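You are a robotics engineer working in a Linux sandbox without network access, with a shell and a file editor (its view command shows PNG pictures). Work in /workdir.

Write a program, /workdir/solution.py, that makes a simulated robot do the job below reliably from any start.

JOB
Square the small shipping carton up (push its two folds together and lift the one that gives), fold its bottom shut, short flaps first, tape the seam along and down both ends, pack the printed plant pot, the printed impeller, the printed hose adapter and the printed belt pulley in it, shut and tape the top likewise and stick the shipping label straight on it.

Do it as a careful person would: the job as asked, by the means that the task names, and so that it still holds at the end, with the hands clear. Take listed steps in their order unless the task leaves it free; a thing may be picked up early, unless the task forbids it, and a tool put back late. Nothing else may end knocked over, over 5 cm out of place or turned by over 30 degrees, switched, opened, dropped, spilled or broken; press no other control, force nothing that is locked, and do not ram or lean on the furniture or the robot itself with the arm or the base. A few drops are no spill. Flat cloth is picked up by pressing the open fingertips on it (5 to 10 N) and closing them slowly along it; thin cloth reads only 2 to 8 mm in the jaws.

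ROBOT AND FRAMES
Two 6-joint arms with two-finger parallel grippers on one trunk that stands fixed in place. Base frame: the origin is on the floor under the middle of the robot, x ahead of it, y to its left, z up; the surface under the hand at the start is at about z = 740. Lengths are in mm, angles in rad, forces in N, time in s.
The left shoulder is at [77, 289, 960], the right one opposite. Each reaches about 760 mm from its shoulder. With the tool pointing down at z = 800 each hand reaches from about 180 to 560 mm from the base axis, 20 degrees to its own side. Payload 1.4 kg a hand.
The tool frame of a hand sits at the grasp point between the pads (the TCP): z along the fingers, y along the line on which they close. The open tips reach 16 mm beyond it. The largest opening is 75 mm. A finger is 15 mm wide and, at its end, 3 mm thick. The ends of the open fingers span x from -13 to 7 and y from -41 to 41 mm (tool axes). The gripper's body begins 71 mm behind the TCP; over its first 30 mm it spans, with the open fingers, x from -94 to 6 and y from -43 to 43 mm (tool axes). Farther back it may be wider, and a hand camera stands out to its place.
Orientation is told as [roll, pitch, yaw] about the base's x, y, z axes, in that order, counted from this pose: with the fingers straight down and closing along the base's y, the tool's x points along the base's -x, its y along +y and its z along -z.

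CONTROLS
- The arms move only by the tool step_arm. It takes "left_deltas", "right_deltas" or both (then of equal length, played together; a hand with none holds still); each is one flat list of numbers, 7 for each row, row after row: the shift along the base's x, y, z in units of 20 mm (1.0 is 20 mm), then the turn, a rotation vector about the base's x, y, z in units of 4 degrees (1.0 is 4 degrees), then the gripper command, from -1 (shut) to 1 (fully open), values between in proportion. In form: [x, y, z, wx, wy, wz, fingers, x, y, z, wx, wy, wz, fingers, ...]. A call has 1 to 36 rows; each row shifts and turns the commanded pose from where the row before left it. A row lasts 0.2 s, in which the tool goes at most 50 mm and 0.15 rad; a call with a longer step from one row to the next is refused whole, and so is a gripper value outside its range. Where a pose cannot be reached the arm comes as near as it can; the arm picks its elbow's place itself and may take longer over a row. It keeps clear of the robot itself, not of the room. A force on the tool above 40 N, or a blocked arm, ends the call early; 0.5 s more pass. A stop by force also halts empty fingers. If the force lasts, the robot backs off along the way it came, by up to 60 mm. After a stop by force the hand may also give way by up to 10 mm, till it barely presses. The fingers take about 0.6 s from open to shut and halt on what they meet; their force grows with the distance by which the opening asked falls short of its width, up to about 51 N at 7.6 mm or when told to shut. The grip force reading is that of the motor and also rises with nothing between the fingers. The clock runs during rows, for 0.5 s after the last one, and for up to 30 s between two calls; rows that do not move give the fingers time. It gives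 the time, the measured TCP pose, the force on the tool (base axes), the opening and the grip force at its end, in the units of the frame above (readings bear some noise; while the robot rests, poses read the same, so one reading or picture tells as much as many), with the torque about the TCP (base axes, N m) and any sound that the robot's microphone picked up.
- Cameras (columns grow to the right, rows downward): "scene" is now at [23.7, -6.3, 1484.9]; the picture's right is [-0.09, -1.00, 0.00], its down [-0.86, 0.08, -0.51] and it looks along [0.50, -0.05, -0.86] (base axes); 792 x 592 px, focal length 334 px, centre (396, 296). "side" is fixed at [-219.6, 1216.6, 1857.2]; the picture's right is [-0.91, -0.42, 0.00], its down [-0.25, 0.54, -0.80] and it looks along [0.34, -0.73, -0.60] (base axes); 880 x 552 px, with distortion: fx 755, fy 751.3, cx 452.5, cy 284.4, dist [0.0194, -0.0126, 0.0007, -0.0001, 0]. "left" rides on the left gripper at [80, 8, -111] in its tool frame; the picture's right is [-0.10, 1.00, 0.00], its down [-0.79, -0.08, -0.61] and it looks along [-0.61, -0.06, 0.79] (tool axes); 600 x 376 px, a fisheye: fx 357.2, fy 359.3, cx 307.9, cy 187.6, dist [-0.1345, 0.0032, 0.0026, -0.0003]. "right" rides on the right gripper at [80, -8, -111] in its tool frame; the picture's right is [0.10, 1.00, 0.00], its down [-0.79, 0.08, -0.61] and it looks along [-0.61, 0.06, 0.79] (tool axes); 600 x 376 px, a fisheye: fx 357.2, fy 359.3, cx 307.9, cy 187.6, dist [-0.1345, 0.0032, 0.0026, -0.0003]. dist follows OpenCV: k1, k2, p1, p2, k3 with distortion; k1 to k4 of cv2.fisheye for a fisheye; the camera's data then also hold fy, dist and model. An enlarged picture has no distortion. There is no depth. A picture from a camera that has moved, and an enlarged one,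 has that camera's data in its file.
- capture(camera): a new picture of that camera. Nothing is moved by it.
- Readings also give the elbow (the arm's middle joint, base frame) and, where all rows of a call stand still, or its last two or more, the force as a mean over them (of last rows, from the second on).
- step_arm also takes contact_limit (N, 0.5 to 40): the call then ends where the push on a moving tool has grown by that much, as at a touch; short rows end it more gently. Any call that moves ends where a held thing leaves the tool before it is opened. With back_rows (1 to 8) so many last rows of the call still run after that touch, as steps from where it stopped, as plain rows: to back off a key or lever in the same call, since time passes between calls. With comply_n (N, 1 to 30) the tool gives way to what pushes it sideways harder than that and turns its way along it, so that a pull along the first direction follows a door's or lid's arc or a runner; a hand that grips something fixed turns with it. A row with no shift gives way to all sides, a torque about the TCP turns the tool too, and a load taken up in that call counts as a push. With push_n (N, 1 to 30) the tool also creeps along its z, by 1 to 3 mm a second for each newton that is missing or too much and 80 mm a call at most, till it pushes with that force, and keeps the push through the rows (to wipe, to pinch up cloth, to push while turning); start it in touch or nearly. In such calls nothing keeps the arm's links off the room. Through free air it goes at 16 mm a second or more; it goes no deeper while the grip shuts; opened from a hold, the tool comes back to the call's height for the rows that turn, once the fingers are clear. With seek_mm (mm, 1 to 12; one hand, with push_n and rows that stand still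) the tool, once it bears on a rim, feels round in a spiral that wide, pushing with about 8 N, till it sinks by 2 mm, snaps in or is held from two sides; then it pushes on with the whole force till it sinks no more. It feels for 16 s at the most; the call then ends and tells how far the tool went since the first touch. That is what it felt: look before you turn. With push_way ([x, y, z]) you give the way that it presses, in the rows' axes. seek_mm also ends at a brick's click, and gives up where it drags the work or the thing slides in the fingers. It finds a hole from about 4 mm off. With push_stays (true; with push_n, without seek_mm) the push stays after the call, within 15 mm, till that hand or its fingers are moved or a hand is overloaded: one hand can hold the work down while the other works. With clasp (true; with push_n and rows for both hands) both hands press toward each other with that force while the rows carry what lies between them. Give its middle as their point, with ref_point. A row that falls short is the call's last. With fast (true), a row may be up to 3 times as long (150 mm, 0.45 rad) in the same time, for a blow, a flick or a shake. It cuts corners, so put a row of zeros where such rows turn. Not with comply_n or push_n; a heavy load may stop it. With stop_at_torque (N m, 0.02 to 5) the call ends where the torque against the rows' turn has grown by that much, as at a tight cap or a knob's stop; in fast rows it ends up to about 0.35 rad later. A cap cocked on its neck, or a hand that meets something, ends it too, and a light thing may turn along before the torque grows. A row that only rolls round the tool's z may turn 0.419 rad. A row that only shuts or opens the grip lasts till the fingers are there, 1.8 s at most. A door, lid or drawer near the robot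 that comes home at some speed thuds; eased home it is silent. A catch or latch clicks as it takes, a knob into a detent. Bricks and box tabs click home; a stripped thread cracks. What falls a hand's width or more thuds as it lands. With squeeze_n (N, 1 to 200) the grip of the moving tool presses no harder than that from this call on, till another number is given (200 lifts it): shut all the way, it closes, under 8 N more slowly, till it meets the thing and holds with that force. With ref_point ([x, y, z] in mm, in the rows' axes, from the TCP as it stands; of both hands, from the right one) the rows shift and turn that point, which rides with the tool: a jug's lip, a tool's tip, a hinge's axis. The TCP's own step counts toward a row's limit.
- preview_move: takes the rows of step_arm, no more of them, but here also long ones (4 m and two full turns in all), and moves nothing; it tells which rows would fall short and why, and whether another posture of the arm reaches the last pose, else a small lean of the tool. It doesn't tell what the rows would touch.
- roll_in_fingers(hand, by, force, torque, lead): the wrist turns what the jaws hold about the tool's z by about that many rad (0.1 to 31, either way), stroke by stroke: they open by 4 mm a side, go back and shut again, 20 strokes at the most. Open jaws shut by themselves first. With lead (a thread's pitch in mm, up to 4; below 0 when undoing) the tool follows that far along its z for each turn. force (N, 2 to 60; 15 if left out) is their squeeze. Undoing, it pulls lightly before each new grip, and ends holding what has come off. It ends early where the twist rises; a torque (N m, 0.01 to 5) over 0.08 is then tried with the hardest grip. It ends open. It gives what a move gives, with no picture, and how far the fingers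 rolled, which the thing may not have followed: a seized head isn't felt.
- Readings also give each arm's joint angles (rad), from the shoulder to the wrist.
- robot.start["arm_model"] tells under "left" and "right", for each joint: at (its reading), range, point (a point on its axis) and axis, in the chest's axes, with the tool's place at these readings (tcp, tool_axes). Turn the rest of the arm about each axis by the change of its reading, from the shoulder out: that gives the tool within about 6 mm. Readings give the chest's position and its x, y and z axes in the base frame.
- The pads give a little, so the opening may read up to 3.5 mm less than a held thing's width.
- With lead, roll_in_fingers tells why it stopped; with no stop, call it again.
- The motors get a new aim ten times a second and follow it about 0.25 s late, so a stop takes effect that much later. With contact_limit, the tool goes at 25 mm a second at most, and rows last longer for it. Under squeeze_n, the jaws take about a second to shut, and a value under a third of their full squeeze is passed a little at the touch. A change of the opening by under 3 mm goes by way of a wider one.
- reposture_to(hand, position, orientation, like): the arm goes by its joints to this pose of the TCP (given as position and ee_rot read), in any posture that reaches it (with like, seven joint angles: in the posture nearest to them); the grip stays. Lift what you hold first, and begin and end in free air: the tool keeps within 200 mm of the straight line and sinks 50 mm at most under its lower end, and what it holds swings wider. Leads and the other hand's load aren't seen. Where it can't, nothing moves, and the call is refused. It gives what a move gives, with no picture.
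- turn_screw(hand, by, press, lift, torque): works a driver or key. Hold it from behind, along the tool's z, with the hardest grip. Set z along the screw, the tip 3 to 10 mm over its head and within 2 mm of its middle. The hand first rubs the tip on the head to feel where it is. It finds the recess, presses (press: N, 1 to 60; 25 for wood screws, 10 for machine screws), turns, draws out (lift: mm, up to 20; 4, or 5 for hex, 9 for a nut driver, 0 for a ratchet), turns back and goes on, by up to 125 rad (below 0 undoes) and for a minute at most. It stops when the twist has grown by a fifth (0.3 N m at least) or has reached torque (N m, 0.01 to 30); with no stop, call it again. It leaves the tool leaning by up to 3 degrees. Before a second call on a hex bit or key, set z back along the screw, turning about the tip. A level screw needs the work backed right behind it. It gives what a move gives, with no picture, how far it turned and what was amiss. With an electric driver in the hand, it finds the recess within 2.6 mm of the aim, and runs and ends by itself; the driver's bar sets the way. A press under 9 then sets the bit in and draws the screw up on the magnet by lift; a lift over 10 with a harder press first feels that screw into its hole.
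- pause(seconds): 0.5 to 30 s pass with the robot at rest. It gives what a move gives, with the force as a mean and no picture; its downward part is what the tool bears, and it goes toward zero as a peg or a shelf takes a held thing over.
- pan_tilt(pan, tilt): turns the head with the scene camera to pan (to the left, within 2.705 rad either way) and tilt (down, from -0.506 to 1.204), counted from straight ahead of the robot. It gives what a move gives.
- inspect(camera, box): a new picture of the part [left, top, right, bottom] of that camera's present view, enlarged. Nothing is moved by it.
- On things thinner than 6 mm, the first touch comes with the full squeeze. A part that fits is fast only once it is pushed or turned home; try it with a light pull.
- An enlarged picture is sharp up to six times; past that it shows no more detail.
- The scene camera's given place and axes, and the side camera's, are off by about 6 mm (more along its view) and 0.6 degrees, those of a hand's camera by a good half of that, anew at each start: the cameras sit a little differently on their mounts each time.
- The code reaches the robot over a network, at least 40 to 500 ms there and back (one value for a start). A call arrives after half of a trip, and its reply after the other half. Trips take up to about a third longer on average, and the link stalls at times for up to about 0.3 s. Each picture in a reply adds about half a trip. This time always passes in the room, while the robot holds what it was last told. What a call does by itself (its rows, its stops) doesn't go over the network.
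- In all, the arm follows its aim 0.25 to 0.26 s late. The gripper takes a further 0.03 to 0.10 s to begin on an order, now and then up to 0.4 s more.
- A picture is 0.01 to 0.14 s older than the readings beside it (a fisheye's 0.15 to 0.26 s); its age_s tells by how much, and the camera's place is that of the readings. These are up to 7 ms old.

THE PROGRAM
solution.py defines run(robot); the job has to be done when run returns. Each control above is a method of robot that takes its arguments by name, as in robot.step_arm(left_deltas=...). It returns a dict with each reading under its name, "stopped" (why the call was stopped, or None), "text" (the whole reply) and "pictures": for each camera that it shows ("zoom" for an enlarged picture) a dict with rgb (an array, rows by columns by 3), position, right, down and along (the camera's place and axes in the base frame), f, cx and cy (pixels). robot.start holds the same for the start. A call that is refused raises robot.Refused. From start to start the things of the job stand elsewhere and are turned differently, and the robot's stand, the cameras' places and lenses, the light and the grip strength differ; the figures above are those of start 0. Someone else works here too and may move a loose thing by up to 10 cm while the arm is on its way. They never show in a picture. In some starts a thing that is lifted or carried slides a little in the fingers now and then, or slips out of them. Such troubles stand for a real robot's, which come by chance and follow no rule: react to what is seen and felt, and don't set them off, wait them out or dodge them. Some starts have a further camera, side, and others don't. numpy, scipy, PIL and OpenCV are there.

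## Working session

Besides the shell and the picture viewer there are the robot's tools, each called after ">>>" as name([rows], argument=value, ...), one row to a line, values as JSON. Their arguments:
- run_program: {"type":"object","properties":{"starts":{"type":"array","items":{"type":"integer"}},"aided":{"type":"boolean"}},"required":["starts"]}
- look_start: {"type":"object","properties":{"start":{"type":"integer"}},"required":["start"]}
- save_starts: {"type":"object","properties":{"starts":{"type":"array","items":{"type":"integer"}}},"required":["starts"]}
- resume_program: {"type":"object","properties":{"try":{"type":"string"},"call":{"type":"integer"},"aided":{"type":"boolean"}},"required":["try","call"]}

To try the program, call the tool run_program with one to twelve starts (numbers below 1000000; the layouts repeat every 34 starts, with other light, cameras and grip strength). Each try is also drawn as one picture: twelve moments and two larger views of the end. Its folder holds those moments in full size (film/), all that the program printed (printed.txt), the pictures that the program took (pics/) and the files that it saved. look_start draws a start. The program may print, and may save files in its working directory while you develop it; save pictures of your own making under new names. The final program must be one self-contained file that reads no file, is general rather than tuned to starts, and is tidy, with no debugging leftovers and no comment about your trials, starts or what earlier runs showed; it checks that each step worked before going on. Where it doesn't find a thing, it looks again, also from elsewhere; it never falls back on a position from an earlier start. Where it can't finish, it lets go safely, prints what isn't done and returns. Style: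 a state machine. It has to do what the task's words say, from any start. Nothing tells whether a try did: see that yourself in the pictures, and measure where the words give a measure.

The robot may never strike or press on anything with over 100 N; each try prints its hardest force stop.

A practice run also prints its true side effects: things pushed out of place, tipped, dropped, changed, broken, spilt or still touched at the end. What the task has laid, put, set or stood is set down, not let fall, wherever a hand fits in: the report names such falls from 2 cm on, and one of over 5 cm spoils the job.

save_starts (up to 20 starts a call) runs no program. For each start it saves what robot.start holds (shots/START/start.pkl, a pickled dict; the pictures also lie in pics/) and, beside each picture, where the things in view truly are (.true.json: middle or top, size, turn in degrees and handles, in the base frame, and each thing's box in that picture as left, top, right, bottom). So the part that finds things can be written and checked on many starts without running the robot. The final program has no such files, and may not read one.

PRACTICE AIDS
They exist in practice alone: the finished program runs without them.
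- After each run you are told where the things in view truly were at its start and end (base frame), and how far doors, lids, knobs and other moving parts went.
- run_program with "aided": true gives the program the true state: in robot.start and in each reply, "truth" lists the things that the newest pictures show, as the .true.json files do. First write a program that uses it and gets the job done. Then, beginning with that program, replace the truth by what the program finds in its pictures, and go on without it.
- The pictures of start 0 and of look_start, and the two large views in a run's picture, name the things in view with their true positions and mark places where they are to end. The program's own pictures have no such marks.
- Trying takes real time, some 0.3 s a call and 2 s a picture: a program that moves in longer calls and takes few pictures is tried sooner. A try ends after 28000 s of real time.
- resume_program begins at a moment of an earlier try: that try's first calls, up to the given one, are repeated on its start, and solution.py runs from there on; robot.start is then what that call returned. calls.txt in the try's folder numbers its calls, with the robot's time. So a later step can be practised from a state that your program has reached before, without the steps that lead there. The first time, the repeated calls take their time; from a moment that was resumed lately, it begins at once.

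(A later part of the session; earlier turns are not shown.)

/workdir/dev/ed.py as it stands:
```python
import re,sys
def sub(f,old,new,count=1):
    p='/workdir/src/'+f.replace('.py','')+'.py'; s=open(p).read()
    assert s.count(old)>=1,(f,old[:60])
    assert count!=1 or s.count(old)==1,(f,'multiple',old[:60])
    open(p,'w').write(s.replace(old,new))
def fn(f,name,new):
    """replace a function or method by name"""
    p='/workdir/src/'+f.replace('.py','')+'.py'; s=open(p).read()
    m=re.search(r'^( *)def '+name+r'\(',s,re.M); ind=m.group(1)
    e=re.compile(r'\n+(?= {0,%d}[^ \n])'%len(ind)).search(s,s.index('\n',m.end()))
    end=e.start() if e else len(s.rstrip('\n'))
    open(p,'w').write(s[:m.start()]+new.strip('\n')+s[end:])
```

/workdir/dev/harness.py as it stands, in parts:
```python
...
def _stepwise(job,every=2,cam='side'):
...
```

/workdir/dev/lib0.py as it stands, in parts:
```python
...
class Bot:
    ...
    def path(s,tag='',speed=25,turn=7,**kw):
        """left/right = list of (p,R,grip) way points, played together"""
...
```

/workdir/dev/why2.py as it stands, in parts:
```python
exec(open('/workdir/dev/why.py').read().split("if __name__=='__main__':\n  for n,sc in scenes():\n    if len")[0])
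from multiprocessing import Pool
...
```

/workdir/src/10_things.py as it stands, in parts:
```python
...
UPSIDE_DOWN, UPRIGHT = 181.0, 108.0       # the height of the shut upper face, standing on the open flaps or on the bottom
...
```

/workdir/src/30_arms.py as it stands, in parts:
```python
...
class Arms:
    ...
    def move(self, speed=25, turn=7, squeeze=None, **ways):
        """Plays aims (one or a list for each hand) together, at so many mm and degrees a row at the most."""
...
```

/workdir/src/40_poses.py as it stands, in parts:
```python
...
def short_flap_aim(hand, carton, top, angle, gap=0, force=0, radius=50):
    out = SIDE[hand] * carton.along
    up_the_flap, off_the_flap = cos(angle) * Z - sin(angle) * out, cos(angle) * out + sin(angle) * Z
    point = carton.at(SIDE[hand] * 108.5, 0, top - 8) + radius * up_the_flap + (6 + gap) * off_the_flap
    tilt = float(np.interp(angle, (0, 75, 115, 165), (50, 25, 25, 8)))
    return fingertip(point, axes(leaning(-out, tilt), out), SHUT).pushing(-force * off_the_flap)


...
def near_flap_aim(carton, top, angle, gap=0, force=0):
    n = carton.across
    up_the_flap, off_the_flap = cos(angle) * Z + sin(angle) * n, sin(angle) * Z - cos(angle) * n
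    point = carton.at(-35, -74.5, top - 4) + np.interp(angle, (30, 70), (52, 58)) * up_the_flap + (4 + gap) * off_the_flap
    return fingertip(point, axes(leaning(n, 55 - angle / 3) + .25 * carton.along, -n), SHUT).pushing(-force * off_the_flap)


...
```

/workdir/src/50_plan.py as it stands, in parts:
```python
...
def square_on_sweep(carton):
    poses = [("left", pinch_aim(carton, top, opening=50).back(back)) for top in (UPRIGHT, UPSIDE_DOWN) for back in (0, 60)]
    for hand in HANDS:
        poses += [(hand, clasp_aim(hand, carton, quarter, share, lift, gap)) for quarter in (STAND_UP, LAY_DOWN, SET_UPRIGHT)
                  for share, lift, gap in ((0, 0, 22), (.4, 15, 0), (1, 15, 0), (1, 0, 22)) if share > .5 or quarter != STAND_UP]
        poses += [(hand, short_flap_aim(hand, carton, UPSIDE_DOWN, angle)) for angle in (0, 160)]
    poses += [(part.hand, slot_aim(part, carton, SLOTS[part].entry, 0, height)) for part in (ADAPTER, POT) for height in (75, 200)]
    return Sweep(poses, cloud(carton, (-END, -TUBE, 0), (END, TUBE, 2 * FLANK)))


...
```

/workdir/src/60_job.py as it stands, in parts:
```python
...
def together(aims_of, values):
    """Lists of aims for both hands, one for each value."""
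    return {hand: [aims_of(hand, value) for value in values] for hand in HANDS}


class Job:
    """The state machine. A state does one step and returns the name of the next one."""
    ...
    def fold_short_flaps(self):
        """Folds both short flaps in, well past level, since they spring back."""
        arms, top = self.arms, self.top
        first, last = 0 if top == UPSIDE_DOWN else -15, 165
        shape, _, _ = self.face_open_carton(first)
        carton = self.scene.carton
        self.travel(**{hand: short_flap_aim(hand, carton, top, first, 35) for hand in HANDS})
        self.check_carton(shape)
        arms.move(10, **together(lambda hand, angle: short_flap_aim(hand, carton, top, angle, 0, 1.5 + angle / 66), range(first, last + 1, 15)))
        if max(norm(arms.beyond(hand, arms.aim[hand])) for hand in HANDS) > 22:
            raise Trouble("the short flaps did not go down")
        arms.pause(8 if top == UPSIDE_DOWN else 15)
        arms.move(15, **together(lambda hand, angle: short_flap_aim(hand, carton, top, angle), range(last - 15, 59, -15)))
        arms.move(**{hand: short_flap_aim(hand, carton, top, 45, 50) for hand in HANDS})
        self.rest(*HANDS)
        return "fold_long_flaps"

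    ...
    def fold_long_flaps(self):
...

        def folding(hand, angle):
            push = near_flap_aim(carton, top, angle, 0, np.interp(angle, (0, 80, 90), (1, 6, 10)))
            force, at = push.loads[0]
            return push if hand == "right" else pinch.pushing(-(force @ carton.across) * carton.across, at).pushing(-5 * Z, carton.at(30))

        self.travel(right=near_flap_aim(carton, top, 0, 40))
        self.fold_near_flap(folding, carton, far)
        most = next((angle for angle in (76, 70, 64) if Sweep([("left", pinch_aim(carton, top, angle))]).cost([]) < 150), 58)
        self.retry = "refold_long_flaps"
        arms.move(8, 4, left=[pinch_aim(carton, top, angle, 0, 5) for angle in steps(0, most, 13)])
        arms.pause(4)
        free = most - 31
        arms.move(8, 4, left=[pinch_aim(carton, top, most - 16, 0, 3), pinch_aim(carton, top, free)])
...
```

```bash
cd /workdir; for d in runs/0[78]*; do grep -h "fold_near_.* fol |l\|near flap did" $d/log.txt 2>/dev/null | sed 's/.*|r [^ ]* //; s/ w0.0//; s/.*near flap did.*/FAIL/' | tr '\n' ';' | sed "s#^#$(basename $d) #; s/$/\n/"; done | cut -c1-220; sed -n '/^class Spot/,/^def /p' src/00_geometry.py
```

```text
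081_start13 e-3,1,9 F-4,-4,6;e3,5,-4 F-2,-1,7;
081_start2 e6,-4,10 F-6,-5,5;e8,-3,-4 F-1,0,7;
081_start22 e-3,-5,10 F-6,-5,5;e1,-1,0 F-4,-1,7;
081_start5 e-1,-8,8 F-11,-5,4;e4,-3,-1 F-10,-2,6;
081_start9 e-8,-9,-7 F-2,-4,3;e-11,-21,-1 F-10,-6,9;e-5,-2,-5 F2,1,0;FAIL;e-2,-7,5 F-8,-5,4;e4,-2,1 F0,-1,10;
087_start13 e-1,2,10 F-10,-4,2;e2,3,-4 F-8,-1,5;e-1,-1,3 F-11,-5,4;e1,0,-5 F6,2,8;
087_start2 e7,-5,12 F-6,-4,4;e8,-4,-4 F0,-1,7;
087_start22 e2,-7,8 F-6,-5,5;e6,-3,1 F-5,-2,8;
087_start5 e0,-5,9 F-5,-5,4;e4,-2,-1 F-3,-1,8;e1,-6,5 F-7,-4,4;e3,-4,-2 F-2,-1,8;
087_start9 e-11,-8,-8 F-6,-3,1;e-13,-21,-1 F-10,-5,8;e-7,-2,-3 F1,0,1;FAIL;e1,-7,6 F-6,-5,4;e6,-1,1 F-6,-3,8;
class Spot(namedtuple("Spot", "x y yaw")):
    """A place and a heading on the table."""

    @property
    def origin(self):
        return vec(self.x, self.y, TABLE)

    @property
    def axes(self):
        c, s = cos(self.yaw), sin(self.yaw)
        return vec([c, -s, 0], [s, c, 0], [0, 0, 1])

    @property
    def along(self):
        return heading(self.yaw)

    @property
    def across(self):
        """Square to the right of the heading: away from the robot, for a carton whose seam runs to the left."""
        return heading(self.yaw - 90)

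    def at(self, along=0, across=0, height=0):
        return self.origin + along * self.along + across * self.across + height * Z

    def put(self, points):
        """Points (or spheres) of a thing's own frame, x along the heading and z up from the table, in the base frame."""
        placed = np.array(points, float)
        placed[..., :3] = self.origin + placed[..., :3] @ self.axes.T
        return placed

    def towards(self, other, share):
        return Spot(self.x + share * (other.x - self.x), self.y + share * (other.y - self.y),
                    self.yaw + share * wrap(other.yaw - self.yaw))

    def turned(self, angle, about):
        return Spot(*(about + rot(Z, angle) @ (self.origin - about))[:2], self.yaw + angle)

    def off(self, other):
        """The distance and the angle to another spot."""
        return math.hypot(other.x - self.x, other.y - self.y), abs(wrap(other.yaw - self.yaw))
```

```bash
cd /workdir; ls runs/087_start9/pics | head -5; ls runs/087_start13/pics | head -5; cat > /tmp/e.py <<'EOF'
import sys; sys.path.insert(0,'/workdir/dev')
from ed import *
sub('60_job','''        arms.move(10, **together(lambda hand, angle: short_flap_aim(hand, carton, top, angle, 0, 1.5 + angle / 66), range(first, last + 1, 15)))
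''','''
        def folding(hand, angle):
            return short_flap_aim(hand, carton, top, angle, 0, 1.5 + angle / 66)

        # The light carton would slide: the left hand backs its wall till the right one bears down on its flap.
        rising = range(first, 106, 15)
        arms.move(12, left=short_flap_aim("left", carton, top, 0, 25, 0, 5))
        arms.move(10, left=[short_flap_aim("left", carton, top, 0, 0, 0, 5)] * len(rising), right=[folding("right", angle) for angle in rising])
        arms.move(10, left=[short_flap_aim("left", carton, top, 0, 25, 0, 5), short_flap_aim("left", carton, top, first, 15)]
                  + [folding("left", angle) for angle in rising])
        arms.move(10, **together(folding, range(120, last + 1, 15)))
''')
sub('50_plan','''        poses += [(hand, short_flap_aim(hand, carton, UPSIDE_DOWN, angle)) for angle in (0, 160)]
''','''        poses += [(hand, short_flap_aim(hand, carton, UPSIDE_DOWN, angle)) for angle in (0, 160)]
    poses += [("left", short_flap_aim("left", carton, UPRIGHT, 0, 25, 0, 5))]
''')
EOF
python3 /tmp/e.py; cat > dev/t6.py <<'EOF'
_t=job.arms.reading['time_s']
_MOST=job.visits['recover',job.top]+1
if _t<300:
    _fn=Job.fold_near_flap
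    def _f(s,*a):
        _stepwise(s,1,'scene'); _fn(s,*a); raise SystemExit
    Job.fold_near_flap=_f
else:
    _STOP='fold_long_flaps'
    _stepwise(job,4,'scene')
EOF
./mk none "$(cat dev/t6.py)"; grep -n "== fold_short" runs/087_start13/log.txt
```

```text
000_left.json
000_left.png
000_right.json
000_right.png
000_scene.json
000_left.json
000_left.png
000_right.json
000_right.png
000_scene.json
06:58:06
172:== fold_short_flaps call 166
443:== fold_short_flaps call 423
456:== fold_short_flaps call 434
```

>>> resume_program(try="087_start9", call=109, aided=true)

```text
start 9: the program ran to its end; ended at 266 s after 56 calls; force stops 0; side effects: none; picture: runs/089_start9/film.png
truly, at the start (base frame, mm): small shipping carton middle [380.0, 35.0, 742.0], turned -90.0 degrees; printed plant pot middle [262.0, 386.0, 764.0], turned -70.0 degrees; small shipping carton inside top [335.0, 35.0, 818.0], turned -90.0 degrees; printed impeller middle [272.0, 264.0, 753.0], turned -128.0 degrees; printed hose adapter middle [229.0, -287.0, 759.0], turned 144.0 degrees; printed belt pulley middle [264.0, -362.0, 751.0], turned -97.0 degrees; shipping label middle [492.0, 257.0, 815.0], turned -45.0 degrees; small shipping carton back bottom flap middle [291.0, -115.0, 751.0], turned to 0.0 degrees (shut 90.0, open 0.0); small shipping carton back wall middle [380.0, -115.0, 751.0], turned to 178.0 degrees (shut 90.0, open 0.0); small shipping carton back top flap middle [469.0, -115.0, 751.0], turned to 0.0 degrees (shut 90.0, open 0.0); small shipping carton left bottom flap middle [295.0, 70.0, 748.0], turned to 0.0 degrees (shut 90.0, open 0.0); small shipping carton left wall middle [380.0, 70.0, 748.0], turned to 2.0 degrees (shut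 90.0, open 0.0); label feeder middle [511.0, 276.0, 777.0], turned -45.0 degrees; small shipping carton front bottom flap middle [291.0, 35.0, 742.0], turned to 0.0 degrees (shut 90.0, open 0.0); small shipping carton left top flap middle [465.0, 70.0, 748.0], turned to 0.0 degrees (shut 90.0, open 0.0); small shipping carton front top flap middle [469.0, 35.0, 742.0], turned to 0.0 degrees (shut 90.0, open 0.0)
truly, at the end (base frame, mm): small shipping carton middle [281.0, -68.0, 866.0], turned -84.0 degrees; printed plant pot middle [262.0, 386.0, 764.0], turned -70.0 degrees; small shipping carton inside top [358.0, -59.0, 911.0], turned -84.0 degrees; printed impeller middle [272.0, 264.0, 753.0], turned -128.0 degrees; printed hose adapter middle [272.0, -429.0, 759.0], turned 164.0 degrees; printed belt pulley middle [264.0, -362.0, 751.0], turned -97.0 degrees; shipping label middle [492.0, 257.0, 815.0], turned -45.0 degrees; small shipping carton right bottom flap middle [368.0, -137.0, 904.0], turned to 104.0 degrees (shut 90.0, open 0.0); small shipping carton back bottom flap middle [436.0, -57.0, 955.0], turned to -1.4 degrees (shut 90.0, open 0.0); small shipping carton front bottom flap middle [288.0, -67.0, 955.0], turned to 10.2 degrees (shut 90.0, open 0.0); small shipping carton right wall middle [370.0, -174.0, 866.0], turned to 87.4 degrees (shut 90.0, open 0.0); small shipping carton back wall middle [435.0, -58.0, 866.0], turned to 92.6 degrees (shut 90.0, open 0.0); small shipping carton left bottom flap middle [348.0, 11.0, 906.0], turned to 101.0 degrees (shut 90.0, open 0.0); small shipping carton left wall middle [346.0, 48.0, 866.0], turned to 87.4 degrees (shut 90.0, open 0.0); small shipping carton right top flap middle [370.0, -174.0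, 781.0], turned to 0.0 degrees (shut 90.0, open 0.0)
truly, parts that move: small shipping carton back bottom flap turns from 90 (shut) to 0 (open) degrees: 0 at the start, -3.8 to 3.9 on the way, -1.4 at the end; small shipping carton back wall turns from 90 (shut) to 0 (open) degrees: 178 at the start, 45 to 178 on the way, 92.6 at the end; small shipping carton back top flap turns from 90 (shut) to 0 (open) degrees: 0 at the start, 0 to 4.4 on the way, 4.4 at the end; small shipping carton left bottom flap turns from 90 (shut) to 0 (open) degrees: 0 at the start, 0 to 167.5 on the way, 101 at the end; small shipping carton left wall turns from 90 (shut) to 0 (open) degrees: 2 at the start, 2 to 135 on the way, 87.4 at the end; small shipping carton front bottom flap turns from 90 (shut) to 0 (open) degrees: 0 at the start, -0.1 to 26.4 on the way, 10.2 at the end; small shipping carton left top flap turns from 90 (shut) to 0 (open) degrees: 0 at the start, 0 to 0.4 on the way, 0.4 at the end; small shipping carton front top flap turns from 90 (shut) to 0 (open) degrees: 0 at the start, -0.3 to 5.1 on the way, -0.1 at the end
```

```bash
cd /workdir; ./lg 089 start9 | grep -v "tou |\|resync" | cut -c1-200 | tail -32
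```

```text
   > step #135 C 408,-126,872 y-40.0 t94 in 459,-64,912 bb=2 bw=92 fb=17 ft=0 lb=101 lw=87 rb=104 rt=0 rw=87
#136 240s fold_near_:603 m |l 462,33,953 e9,13,-6 F0,2,4 w2.6 |r 439,-151,920 e-11,-20,-1 F0,-4,11 w0.0
   > step #137 C 407,-127,866 y-40.0 t92 in 456,-67,909 bb=0 bw=92 fb=26 ft=0 lb=101 lw=87 rb=104 rt=0 rw=87
#138 242s fold_near_:606 m |l 447,15,959 e7,9,0 F7,-1,2 w2.6 |r 428,-173,962 e-8,-2,-4 F7,0,1 w0.0
   > step #139 C 395,-147,871 y-38.0 t92 in 444,-86,913 bb=-1 bw=92 fb=11 ft=0 lb=101 lt=0 lw=87 rb=104 rw=87
#140 245s fold_near_:607 m |r 393,-297,1219 e-1,3,-1 F3,0,6 w0.0
#141 246s draw_carto:560 m |l 440,6,959 e0,0,-4 F0,1,-2 w2.6
   > step #142 C 379,-155,869 y-41.0 t91 in 430,-96,913 bb=-3 bt=4 bw=92 fb=10 lb=101 lt=0 lw=87 rb=104 rw=87
#143 248s draw_carto:560 m |l 439,11,964 e-2,-1,0 F-3,1,-2 w2.6
   > step #144 C 353,-142,875 y-50.0 t91 in 412,-92,918 bb=-3 bt=4 bw=92 fb=10 lb=101 lt=0 lw=87 rb=104 rw=87
#145 249s draw_carto:560 m |l 441,14,963 e-2,0,-1 F-7,2,-3 w2.6
   > step #146 C 332,-124,874 y-58.0 t91 in 398,-84,917 bb=-3 bt=4 bw=92 fb=10 lb=101 lt=0 lw=87 rb=104 rw=87
#147 250s draw_carto:560 m |l 440,14,964 e-3,-2,0 F-7,3,-4 w2.6
   > step #148 C 313,-108,874 y-66.0 t91 in 384,-77,917 bb=-3 bt=4 bw=92 fb=10 lb=101 lt=0 lw=87 rb=104 rw=87
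#149 252s draw_carto:560 m |l 440,14,963 e-2,-1,-1 F-4,0,-3 w2.6
   > step #150 C 297,-88,871 y-75.0 t90 in 371,-68,915 bb=-3 bt=4 bw=92 fb=10 lb=101 lt=0 lw=87 rb=104 rw=87
#151 253s draw_carto:560 m |l 437,11,964 e-3,-1,0 F-4,0,-3 w2.6
   > step #152 C 281,-70,872 y-83.0 t91 in 358,-61,916 bb=-3 bt=4 bw=92 fb=10 lb=101 lt=0 lw=87 rb=104 rw=87
#153 254s draw_carto:560 m |l 438,12,959 e-2,0,0 F-3,0,-1 w2.6
   > step #154 C 281,-68,868 y-83.0 t91 in 358,-60,912 bb=-3 bt=4 bw=92 fb=10 lb=101 lt=0 lw=87 rb=104 rw=87
##  fold_long_flaps: the near flap did not go down
== recover call 154
#156 257s draw_back:113 m |l 437,11,960 e-1,-1,0 F2,0,1 w2.6
   > step #157 C 281,-68,869 y-83.0 t91 in 358,-60,912 bb=-3 bt=4 bw=92 fb=10 lb=101 lt=0 lw=87 rb=104 rw=87
#158 258s draw_back:114 m |l 437,11,960 e-1,-1,0 F1,0,0 w21.8
   > step #159 C 281,-68,866 y-84.0 t90 in 358,-59,911 bb=-1 bt=4 bw=92 fb=10 lb=101 lt=0 lw=87 rb=104 rw=87
#160 260s draw_back:115 m |l 431,72,987 e-2,-1,-6 F0,-1,-2 w21.8
   > step #161 C 281,-68,866 y-84.0 t90 in 358,-59,911 bb=-1 bt=4 bw=92 fb=10 lb=101 lt=0 lw=87 rb=104 rw=87
#162 263s let_go:104 m |l 392,297,1217 e-2,-3,-3 F0,0,1 w21.8
#164 265s let_go:104 m |r 393,-299,1219 e-1,1,-1 F0,0,0 w0.0
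== fold_short_flaps call 165
== stopped
```

```bash
cd /workdir; ./lg 089 start9 | grep -v "tou |\|resync" | cut -c1-150 | sed 's/ ft=0//; s/ rt=0//; s/ lt=0//; s/ lw=.*rb=/ rb=/' | sed -n 8,32p; ls runs/089_start9/pics | head -30 | tr '\n' ' '
```

```text
#114 221s fold_long_:573 fin |l 452,-3,960 e-1,0,0 F0,1,1 w2.6
#115 225s draw_carto:560 dra |l 452,19,959 e-1,-1,-1 F1,2,2 w2.6
   > fit_carton #116 437,-94,137 [ 10.3 -11.5] q0.98 | C 385,-144,875 y-44.0 t93 in 440,-88,915 bb=-2 bt=1 bw=90 fb=0 lb=101 rb=104 rw=89
#117 228s fold_long_:587 tra |r 380,-206,971 e-1,-1,2 F-5,4,-3 w0.0
#118 230s fold_near_:603 m |l 452,19,957 e-1,-1,-3 F-5,2,2 w2.6 |r 407,-173,972 e-2,2,3 F1,-2,-1 w0.0
   > step #119 C 383,-143,872 y-45.0 t92 in 439,-88,914 bb=-1 bw=90 fb=0 lb=101 rb=104 rw=89
#120 231s fold_near_:603 m |l 451,18,957 e-2,-2,-2 F1,0,5 w2.6 |r 412,-168,973 e-2,1,4 F-1,-1,0 w0.0
   > step #121 C 383,-142,873 y-45.0 t93 in 439,-86,914 bb=0 bw=90 fb=2 lb=101 rb=104 rw=89
#122 232s fold_near_:603 m |l 453,21,957 e0,0,-3 F2,0,4 w2.6 |r 417,-161,972 e-4,1,5 F-6,-2,0 w0.0
   > step #123 C 385,-137,873 y-44.0 t93 in 440,-80,914 bb=0 bw=92 fb=4 lb=101 rb=104 rw=87
#124 233s fold_near_:603 m |l 454,22,957 e1,2,-3 F6,2,5 w2.6 |r 422,-157,970 e-5,-1,6 F-6,-3,1 w0.0
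   > step #125 C 389,-135,871 y-44.0 t92 in 443,-78,913 bb=0 bw=92 fb=7 lb=101 rb=104 rw=87
#126 234s fold_near_:603 m |l 456,24,956 e3,3,-3 F2,2,4 w2.6 |r 427,-153,966 e-6,-4,6 F-6,-5,2 w0.0
   > step #127 C 393,-133,869 y-43.0 t92 in 446,-76,912 bb=0 bw=92 fb=10 lb=101 rb=104 rw=87
#128 235s fold_near_:603 m |l 458,26,956 e5,6,-3 F2,2,4 w2.6 |r 428,-153,953 e-10,-9,-2 F-5,-5,2 w0.0
   > step #129 C 396,-132,878 y-42.0 t95 in 449,-73,916 bb=3 bw=92 fb=5 lb=101 rb=104 rw=87
#130 237s fold_near_:603 m |l 460,30,955 e7,10,-4 F2,2,2 w2.6 |r 434,-150,944 e-9,-11,-5 F-12,-3,0 w0.0
   > step #131 C 401,-130,879 y-41.0 t95 in 454,-69,916 bb=3 bw=92 fb=9 lb=101 rb=104 rw=87
#132 238s fold_near_:603 m |l 462,33,954 e9,13,-5 F0,4,2 w2.6 |r 440,-147,938 e-8,-13,-3 F-8,-5,4 w0.0
   > step #133 C 406,-127,876 y-40.0 t95 in 458,-66,914 bb=3 bw=92 fb=13 lb=101 rb=104 rw=87
#134 239s fold_near_:603 m |l 463,35,953 e10,15,-6 F1,2,3 w2.6 |r 442,-146,931 e-8,-15,0 F-9,-5,5 w0.0
   > step #135 C 408,-126,872 y-40.0 t94 in 459,-64,912 bb=2 bw=92 fb=17 lb=101 rb=104 rw=87
#136 240s fold_near_:603 m |l 462,33,953 e9,13,-6 F0,2,4 w2.6 |r 439,-151,920 e-11,-20,-1 F0,-4,11 w0.0
   > step #137 C 407,-127,866 y-40.0 t92 in 456,-67,909 bb=0 bw=92 fb=26 lb=101 rb=104 rw=87
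#138 242s fold_near_:606 m |l 447,15,959 e7,9,0 F7,-1,2 w2.6 |r 428,-173,962 e-8,-2,-4 F7,0,1 w0.0
137_zoom.json 137_zoom.png 139_zoom.json 139_zoom.png 144_zoom.json 144_zoom.png 147_scene.json 147_scene.png 149_scene.json 149_scene.png 151_scene.json 151_scene.png 153_scene.json 153_scene.png 155_scene.json 155_scene.png 157_scene.json 157_scene.png 159_scene.json 159_scene.png 161_scene.json 161_scene.png 163_scene.json 163_scene.png 165_scene.json 165_scene.png 167_scene.json 167_scene.png 170_scene.json 170_scene.png 
```

```bash
cd /workdir; cat > /tmp/e.py <<'EOF'
import sys; sys.path.insert(0,'/workdir/dev')
from ed import *
sub('60_job','np.interp(angle, (0, 80, 90), (1, 6, 10))','np.interp(angle, (0, 20, 80, 90), (1.5, 5, 7, 10))')
sub('40_poses','np.interp(angle, (30, 70), (52, 58))','np.interp(angle, (0, 20, 40, 90), (56, 58, 64, 58))')
EOF
python3 /tmp/e.py; ./mk none "$(cat dev/t6.py)"
```

```text
07:05:00
```

>>> resume_program(try="087_start9", call=109, aided=true)

```text
start 9: the program ran to its end; ended at 241 s after 28 calls; force stops 0; side effects: order box back bottom is still touched; order box front bottom is still touched; picture: runs/090_start9/film.png
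truly, at the start (base frame, mm): small shipping carton middle [380.0, 35.0, 742.0], turned -90.0 degrees; printed plant pot middle [262.0, 386.0, 764.0], turned -70.0 degrees; small shipping carton inside top [335.0, 35.0, 818.0], turned -90.0 degrees; printed impeller middle [272.0, 264.0, 753.0], turned -128.0 degrees; printed hose adapter middle [229.0, -287.0, 759.0], turned 144.0 degrees; printed belt pulley middle [264.0, -362.0, 751.0], turned -97.0 degrees; shipping label middle [492.0, 257.0, 815.0], turned -45.0 degrees; small shipping carton back bottom flap middle [291.0, -115.0, 751.0], turned to 0.0 degrees (shut 90.0, open 0.0); small shipping carton back wall middle [380.0, -115.0, 751.0], turned to 178.0 degrees (shut 90.0, open 0.0); small shipping carton back top flap middle [469.0, -115.0, 751.0], turned to 0.0 degrees (shut 90.0, open 0.0); small shipping carton left bottom flap middle [295.0, 70.0, 748.0], turned to 0.0 degrees (shut 90.0, open 0.0); small shipping carton left wall middle [380.0, 70.0, 748.0], turned to 2.0 degrees (shut 90.0, open 0.0); label feeder middle [511.0, 276.0, 777.0], turned -45.0 degrees; small shipping carton front bottom flap middle [291.0, 35.0, 742.0], turned to 0.0 degrees (shut 90.0, open 0.0); small shipping carton left top flap middle [465.0, 70.0, 748.0], turned to 0.0 degrees (shut 90.0, open 0.0); small shipping carton front top flap middle [469.0, 35.0, 742.0], turned to 0.0 degrees (shut 90.0, open 0.0)
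truly, at the end (base frame, mm): small shipping carton middle [387.0, -135.0, 866.0], turned -43.0 degrees; printed plant pot middle [262.0, 386.0, 764.0], turned -70.0 degrees; small shipping carton inside top [440.0, -79.0, 911.0], turned -43.0 degrees; printed impeller middle [272.0, 264.0, 753.0], turned -128.0 degrees; printed hose adapter middle [272.0, -429.0, 759.0], turned 164.0 degrees; printed belt pulley middle [264.0, -362.0, 751.0], turned -97.0 degrees; shipping label middle [492.0, 257.0, 815.0], turned -45.0 degrees; small shipping carton front bottom flap middle [414.0, -107.0, 917.0], turned to 90.6 degrees (shut 90.0, open 0.0); small shipping carton right bottom flap middle [498.0, -132.0, 904.0], turned to 104.1 degrees (shut 90.0, open 0.0); small shipping carton back bottom flap middle [499.0, -27.0, 955.0], turned to -3.0 degrees (shut 90.0, open 0.0); small shipping carton left bottom flap middle [388.0, -32.0, 906.0], turned to 101.0 degrees (shut 90.0, open 0.0); small shipping carton right wall middle [524.0, -159.0, 866.0], turned to 87.4 degrees (shut 90.0, open 0.0); small shipping carton left wall middle [361.0, -5.0, 866.0], turned to 87.4 degrees (shut 90.0, open 0.0); small shipping carton back wall middle [498.0, -28.0, 866.0], turned to 92.6 degrees (shut 90.0, open 0.0); small shipping carton front top flap middle [388.0, -134.0, 778.0], turned to 2.9 degrees (shut 90.0, open 0.0); small shipping carton right top flap middle [523.0, -159.0, 781.0], turned to -0.0 degrees (shut 90.0, open 0.0)
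truly, parts that move: small shipping carton back bottom flap turns from 90 (shut) to 0 (open) degrees: 0 at the start, -3 to 0 on the way, -3 at the end; small shipping carton back wall turns from 90 (shut) to 0 (open) degrees: 178 at the start, 89.5 to 178 on the way, 92.6 at the end; small shipping carton back top flap turns from 90 (shut) to 0 (open) degrees: 0 at the start, 0 to 1.1 on the way, 1 at the end; small shipping carton left bottom flap turns from 90 (shut) to 0 (open) degrees: 0 at the start, 0 to 101.3 on the way, 101 at the end; small shipping carton left wall turns from 90 (shut) to 0 (open) degrees: 2 at the start, 2 to 90.5 on the way, 87.4 at the end; small shipping carton front bottom flap turns from 90 (shut) to 0 (open) degrees: 0 at the start, 0 to 90.6 on the way, 90.6 at the end; small shipping carton left top flap turns from 90 (shut) to 0 (open) degrees: 0 at the start, 0 to 0.4 on the way, 0.4 at the end; small shipping carton front top flap turns from 90 (shut) to 0 (open) degrees: 0 at the start, -0.2 to 2.9 on the way, 2.9 at the end
```

```bash
cd /workdir; ./lg 090 start9 | grep -v "tou |\|resync" | cut -c1-150 | sed 's/ ft=0//; s/ rt=0//; s/ lt=0//; s/ lw=.*rb=/ rb=/' | sed -n 10,34p
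```

```text
   > fit_carton #116 435,-95,137 [ 11.7 -12.6] q0.98 | C 385,-145,876 y-44.0 t93 in 441,-88,916 bb=-1 bt=1 bw=89 fb=0 lb=101 rb=104 rw=90
#117 228s fold_long_:587 tra |r 380,-206,977 e0,0,4 F2,1,2 w0.0
#118 230s fold_near_:603 m |l 450,18,957 e-3,-3,-3 F-3,3,3 w2.6 |r 408,-173,978 e0,3,5 F-6,0,-2 w0.0
   > step #119 C 382,-143,870 y-46.0 t92 in 438,-89,913 bb=-2 bw=89 fb=0 lb=101 rb=104 rw=90
#120 231s fold_near_:603 m |l 450,17,957 e-3,-3,-2 F3,1,4 w2.6 |r 413,-166,980 e-1,2,6 F-7,-2,-2 w0.0
   > step #121 C 382,-142,873 y-46.0 t92 in 438,-87,914 bb=0 bw=90 fb=5 lb=101 rb=104 rw=89
#122 232s fold_near_:603 m |l 450,17,957 e-3,-3,-2 F-1,5,3 w2.6 |r 419,-160,978 e-3,2,5 F-5,-1,-2 w0.0
   > step #123 C 383,-139,872 y-45.0 t92 in 438,-83,914 bb=0 bw=91 fb=11 lb=101 rb=104 rw=88
#124 233s fold_near_:603 m |l 452,19,957 e-2,-1,-3 F3,2,4 w2.6 |r 422,-154,976 e-6,0,4 F-11,-3,1 w0.0
   > step #125 C 385,-135,871 y-44.0 t92 in 439,-79,913 bb=0 bw=92 fb=13 lb=101 rb=104 rw=87
#126 235s fold_near_:603 m |l 454,22,956 e1,2,-3 F2,4,3 w2.6 |r 430,-148,972 e-6,-3,4 F-6,-5,4 w0.0
   > step #127 C 390,-132,868 y-43.0 t91 in 444,-76,911 bb=0 bw=92 fb=17 lb=101 rb=104 rw=87
#128 236s fold_near_:603 m |l 454,23,956 e1,3,-3 F1,3,3 w2.6 |r 436,-141,966 e-5,-2,6 F-8,-5,2 w0.0
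   > step #129 C 391,-132,866 y-43.0 t90 in 444,-76,910 bb=0 bw=92 fb=28 lb=101 rb=104 rw=87
#130 237s fold_near_:603 m |l 455,23,956 e1,3,-3 F0,3,3 w2.6 |r 444,-134,958 e-1,2,7 F-7,-4,5 w0.0
   > step #131 C 391,-132,866 y-43.0 t90 in 444,-76,910 bb=0 bw=92 fb=42 lb=101 rb=104 rw=87
#132 238s fold_near_:603 m |l 454,22,956 e1,2,-3 F5,1,3 w2.6 |r 449,-129,947 e1,4,6 F-6,-2,5 w0.0
   > step #133 C 389,-133,866 y-43.0 t90 in 442,-77,911 bb=-1 bw=92 fb=58 ft=1 lb=101 rb=104 rw=87
#134 239s fold_near_:603 m |l 454,23,956 e1,2,-3 F1,1,4 w2.6 |r 450,-127,939 e1,4,8 F-9,-4,6 w0.0
   > step #135 C 389,-134,866 y-43.0 t90 in 442,-78,911 bb=-2 bw=92 fb=67 ft=1 lb=101 rb=104 rw=87
#136 240s fold_near_:603 m |l 455,25,956 e2,4,-3 F1,-2,4 w2.6 |r 451,-126,923 e1,4,2 F-3,0,9 w0.0
   > step #137 C 387,-135,866 y-43.0 t90 in 440,-79,911 bb=-3 bw=92 fb=90 ft=2 lb=101 rb=104 rw=87
== stopped
```

```bash
cd /workdir; cat > /tmp/e.py <<'EOF'
import sys; sys.path.insert(0,'/workdir/dev')
from ed import *
sub('60_job','(0, 20, 80, 90), (1.5, 5, 7, 10)','(0, 20, 40, 80, 90), (1.5, 5.5, 6.5, 7, 10)')
EOF
python3 /tmp/e.py; ./mk none; nproc; free -g | head -2
```

```text
07:06:57
2
               total        used        free      shared  buff/cache   available
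Mem:               3           0           3           0           0           3
```

>>> run_program(starts=[0,2,3,4,8,10,11,14,15,16,17,22], aided=true)

```text
start 0: the program ran to its end; ended at 562 s after 248 calls; force stops 0; side effects: none; picture: runs/091_start0/film.png
truly, at the start (base frame, mm): small shipping carton middle [407.0, -21.0, 742.0], turned -72.0 degrees; printed plant pot middle [387.0, 366.0, 764.0], turned 66.0 degrees; small shipping carton inside top [364.0, -34.0, 818.0], turned -72.0 degrees; printed impeller middle [389.0, 205.0, 753.0], turned 149.0 degrees; printed hose adapter middle [301.0, -304.0, 759.0], turned -127.0 degrees; printed belt pulley middle [286.0, -426.0, 751.0], turned -105.0 degrees; shipping label middle [524.0, 278.0, 815.0], turned -57.0 degrees; small shipping carton back bottom flap middle [368.0, -191.0, 751.0], turned to 0.0 degrees (shut 90.0, open 0.0); small shipping carton front bottom flap middle [322.0, -48.0, 742.0], turned to 0.0 degrees (shut 90.0, open 0.0); small shipping carton left bottom flap middle [315.0, -13.0, 748.0], turned to 0.0 degrees (shut 90.0, open 0.0); small shipping carton back wall middle [453.0, -163.0, 751.0], turned to 178.0 degrees (shut 90.0, open 0.0); small shipping carton left wall middle [396.0, 13.0, 748.0], turned to 2.0 degrees (shut 90.0, open 0.0); small shipping carton left top flap middle [477.0, 39.0, 748.0], turned to 0.0 degrees (shut 90.0, open 0.0); small shipping carton back top flap middle [537.0, -136.0, 751.0], turned to 0.0 degrees (shut 90.0, open 0.0); small shipping carton front top flap middle [491.0, 7.0, 742.0], turned to 0.0 degrees (shut 90.0, open 0.0); label feeder middle [546.0, 292.0, 777.0], turned -57.0 degrees
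truly, at the end (base frame, mm): small shipping carton middle [399.0, -134.0, 866.0], turned -45.0 degrees; printed plant pot middle [387.0, 366.0, 764.0], turned 66.0 degrees; small shipping carton inside top [453.0, -80.0, 911.0], turned -45.0 degrees; printed impeller middle [339.0, 262.0, 753.0], turned -172.0 degrees; printed hose adapter middle [301.0, -304.0, 759.0], turned -127.0 degrees; printed belt pulley middle [286.0, -426.0, 751.0], turned -105.0 degrees; shipping label middle [524.0, 278.0, 815.0], turned -57.0 degrees; small shipping carton front bottom flap middle [426.0, -107.0, 917.0], turned to 90.8 degrees (shut 90.0, open 0.0); small shipping carton right bottom flap middle [509.0, -132.0, 910.0], turned to 94.4 degrees (shut 90.0, open 0.0); small shipping carton back bottom flap middle [485.0, -57.0, 917.0], turned to 90.3 degrees (shut 90.0, open 0.0); small shipping carton right wall middle [535.0, -160.0, 866.0], turned to 87.4 degrees (shut 90.0, open 0.0); small shipping carton left bottom flap middle [401.0, -30.0, 902.0], turned to 106.9 degrees (shut 90.0, open 0.0)
truly, parts that move: small shipping carton back bottom flap turns from 90 (shut) to 0 (open) degrees: 0 at the start, -1.3 to 90.4 on the way, 90.3 at the end; small shipping carton front bottom flap turns from 90 (shut) to 0 (open) degrees: 0 at the start, -1.5 to 90.8 on the way, 90.8 at the end; small shipping carton left bottom flap turns from 90 (shut) to 0 (open) degrees: 0 at the start, 0 to 172 on the way, 106.9 at the end; small shipping carton back wall turns from 90 (shut) to 0 (open) degrees: 178 at the start, 45 to 178 on the way, 92.6 at the end; small shipping carton left wall turns from 90 (shut) to 0 (open) degrees: 2 at the start, 2 to 135 on the way, 87.4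 at the end; small shipping carton left top flap turns from 90 (shut) to 0 (open) degrees: 0 at the start, 0 to 0.4 on the way, 0.3 at the end; small shipping carton back top flap turns from 90 (shut) to 0 (open) degrees: 0 at the start, -1.2 to 3.2 on the way, 1.1 at the end; small shipping carton front top flap turns from 90 (shut) to 0 (open) degrees: 0 at the start, 0 to 4.1 on the way, 1.6 at the end

start 2: the program ran to its end; ended at 736 s after 323 calls; force stops 0; side effects: none; picture: runs/091_start2/film.png
truly, at the start (base frame, mm): small shipping carton middle [454.0, 68.0, 742.0], turned -83.0 degrees; printed plant pot middle [372.0, 417.0, 764.0], turned 140.0 degrees; small shipping carton inside top [410.0, 63.0, 818.0], turned -83.0 degrees; printed impeller middle [326.0, 281.0, 753.0], turned 72.0 degrees; printed hose adapter middle [308.0, -216.0, 759.0], turned -133.0 degrees; printed belt pulley middle [347.0, -343.0, 751.0], turned 57.0 degrees; shipping label middle [501.0, 313.0, 815.0], turned -60.0 degrees; label feeder middle [524.0, 326.0, 777.0], turned -60.0 degrees; small shipping carton back bottom flap middle [384.0, -91.0, 751.0], turned to 0.0 degrees (shut 90.0, open 0.0); small shipping carton left bottom flap middle [366.0, 93.0, 748.0], turned to 0.0 degrees (shut 90.0, open 0.0); small shipping carton left wall middle [450.0, 103.0, 748.0], turned to 2.0 degrees (shut 90.0, open 0.0); small shipping carton front bottom flap middle [366.0, 57.0, 742.0], turned to 0.0 degrees (shut 90.0, open 0.0); small shipping carton right bottom flap middle [391.0, -126.0, 744.0], turned to -0.0 degrees (shut 90.0, open 0.0); small shipping carton left top flap middle [534.0, 113.0, 748.0], turned to 0.0 degrees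 (shut 90.0, open 0.0); small shipping carton back wall middle [472.0, -81.0, 751.0], turned to 178.0 degrees (shut 90.0, open 0.0); new nozzle middle [520.0, 486.0, 764.0], turned -90.0 degrees
truly, at the end (base frame, mm): small shipping carton middle [398.0, -153.0, 866.0], turned -42.0 degrees; printed plant pot middle [372.0, 417.0, 764.0], turned 140.0 degrees; small shipping carton inside top [449.0, -96.0, 911.0], turned -42.0 degrees; printed impeller middle [326.0, 281.0, 753.0], turned 72.0 degrees; printed hose adapter middle [317.0, -418.0, 759.0], turned 170.0 degrees; printed belt pulley middle [347.0, -343.0, 751.0], turned 57.0 degrees; shipping label middle [501.0, 313.0, 815.0], turned -60.0 degrees; small shipping carton front bottom flap middle [423.0, -124.0, 917.0], turned to 90.7 degrees (shut 90.0, open 0.0); small shipping carton right bottom flap middle [506.0, -146.0, 909.0], turned to 95.7 degrees (shut 90.0, open 0.0); small shipping carton back bottom flap middle [477.0, -69.0, 917.0], turned to 90.5 degrees (shut 90.0, open 0.0); small shipping carton left bottom flap middle [395.0, -48.0, 907.0], turned to 99.0 degrees (shut 90.0, open 0.0); small shipping carton right wall middle [533.0, -172.0, 866.0], turned to 88.7 degrees (shut 90.0, open 0.0)
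truly, parts that move: small shipping carton back bottom flap turns from 90 (shut) to 0 (open) degrees: 0 at the start, -2 to 90.7 on the way, 90.5 at the end; small shipping carton left bottom flap turns from 90 (shut) to 0 (open) degrees: 0 at the start, 0 to 164.3 on the way, 99 at the end; small shipping carton left wall turns from 90 (shut) to 0 (open) degrees: 2 at the start, 2 to 91.6 on the way, 88.7 at the end; small shipping carton front bottom flap turns from 90 (shut) to 0 (open) degrees: 0 at the start, -0.1 to 90.7 on the way, 90.7 at the end; small shipping carton right bottom flap turns from 90 (shut) to 0 (open) degrees: -0 at the start, -0 to 158.6 on the way, 95.7 at the end; small shipping carton left top flap turns from 90 (shut) to 0 (open) degrees: 0 at the start, 0 to 0.4 on the way, 0.3 at the end; small shipping carton back wall turns from 90 (shut) to 0 (open) degrees: 178 at the start, 45 to 178 on the way, 91.3 at the end; small shipping carton right wall turns from 90 (shut) to 0 (open) degrees: 2 at the start, 2 to 135 on the way, 88.7 at the end

start 3: the program ran to its end; ended at 255 s after 137 calls; force stops 0; side effects: none; picture: runs/091_start3/film.png
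truly, at the start (base frame, mm): small shipping carton middle [519.0, 15.0, 742.0], turned -102.0 degrees; printed plant pot middle [420.0, 312.0, 764.0], turned 91.0 degrees; small shipping carton inside top [476.0, 24.0, 818.0], turned -102.0 degrees; printed impeller middle [529.0, 199.0, 753.0], turned 3.0 degrees; printed hose adapter middle [406.0, -279.0, 759.0], turned 134.0 degrees; printed belt pulley middle [431.0, -377.0, 751.0], turned -23.0 degrees; shipping label middle [636.0, 269.0, 815.0], turned -54.0 degrees; steel thumb nut middle [450.0, 600.0, 749.0], turned -90.0 degrees; small shipping carton back bottom flap middle [402.0, -114.0, 751.0], turned to 0.0 degrees (shut 90.0, open 0.0); cooling duct middle [455.0, 482.0, 750.0], turned -90.0 degrees; small shipping carton right bottom flap middle [399.0, -149.0, 744.0], turned to -0.0 degrees (shut 90.0, open 0.0); small shipping carton back wall middle [489.0, -132.0, 751.0], turned to 178.0 degrees (shut 90.0, open 0.0); small shipping carton front bottom flap middle [432.0, 33.0, 742.0], turned to 0.0 degrees (shut 90.0, open 0.0); silicone heater cover middle [540.0, 470.0, 751.0], turned -90.0 degrees; small shipping carton left bottom flap middle [443.0, 67.0, 748.0], turned to 0.0 degrees (shut 90.0, open 0.0); small shipping carton back top flap middle [576.0, -150.0, 751.0], turned to 0.0 degrees (shut 90.0, open 0.0)
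truly, at the end (base frame, mm): small shipping carton middle [480.0, 57.0, 866.0], turned -62.0 degrees; printed plant pot middle [420.0, 312.0, 764.0], turned 91.0 degrees; small shipping carton inside top [548.0, 93.0, 911.0], turned -62.0 degrees; printed impeller middle [518.0, 296.0, 753.0], turned 0.0 degrees; printed hose adapter middle [418.0, -461.0, 759.0], turned 60.0 degrees; printed belt pulley middle [431.0, -377.0, 751.0], turned -23.0 degrees; shipping label middle [636.0, 269.0, 815.0], turned -54.0 degrees; small shipping carton left bottom flap middle [504.0, 170.0, 951.0], turned to 0.5 degrees (shut 90.0, open 0.0); small shipping carton front bottom flap middle [480.0, 57.0, 955.0], turned to 0.0 degrees (shut 90.0, open 0.0); small shipping carton left wall middle [504.0, 170.0, 866.0], turned to 72.1 degrees (shut 90.0, open 0.0); small shipping carton back bottom flap middle [631.0, 85.0, 955.0], turned to 0.2 degrees (shut 90.0, open 0.0); small shipping carton right bottom flap middle [607.0, -28.0, 951.0], turned to 0.0 degrees (shut 90.0, open 0.0)
truly, parts that move: small shipping carton back bottom flap turns from 90 (shut) to 0 (open) degrees: 0 at the start, 0 to 0.2 on the way, 0.2 at the end; small shipping carton right bottom flap turns from 90 (shut) to 0 (open) degrees: -0 at the start, -0 to 0.1 on the way, 0 at the end; small shipping carton back wall turns from 90 (shut) to 0 (open) degrees: 178 at the start, 45 to 178 on the way, 107.9 at the end; small shipping carton front bottom flap turns from 90 (shut) to 0 (open) degrees: 0 at the start, -0.1 to 0.5 on the way, 0 at the end; small shipping carton left bottom flap turns from 90 (shut) to 0 (open) degrees: 0 at the start, 0 to 0.5 on the way, 0.5 at the end; small shipping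 carton back top flap turns from 90 (shut) to 0 (open) degrees: 0 at the start, 0 to 0 on the way, 0 at the end; small shipping carton left wall turns from 90 (shut) to 0 (open) degrees: 2 at the start, 2 to 135 on the way, 72.1 at the end; small shipping carton left top flap turns from 90 (shut) to 0 (open) degrees: 0 at the start, -0.2 to 0.4 on the way, -0.2 at the end

start 4: the program ran to its end; ended at 746 s after 369 calls; force stops 0; side effects: none; picture: runs/091_start4/film.png
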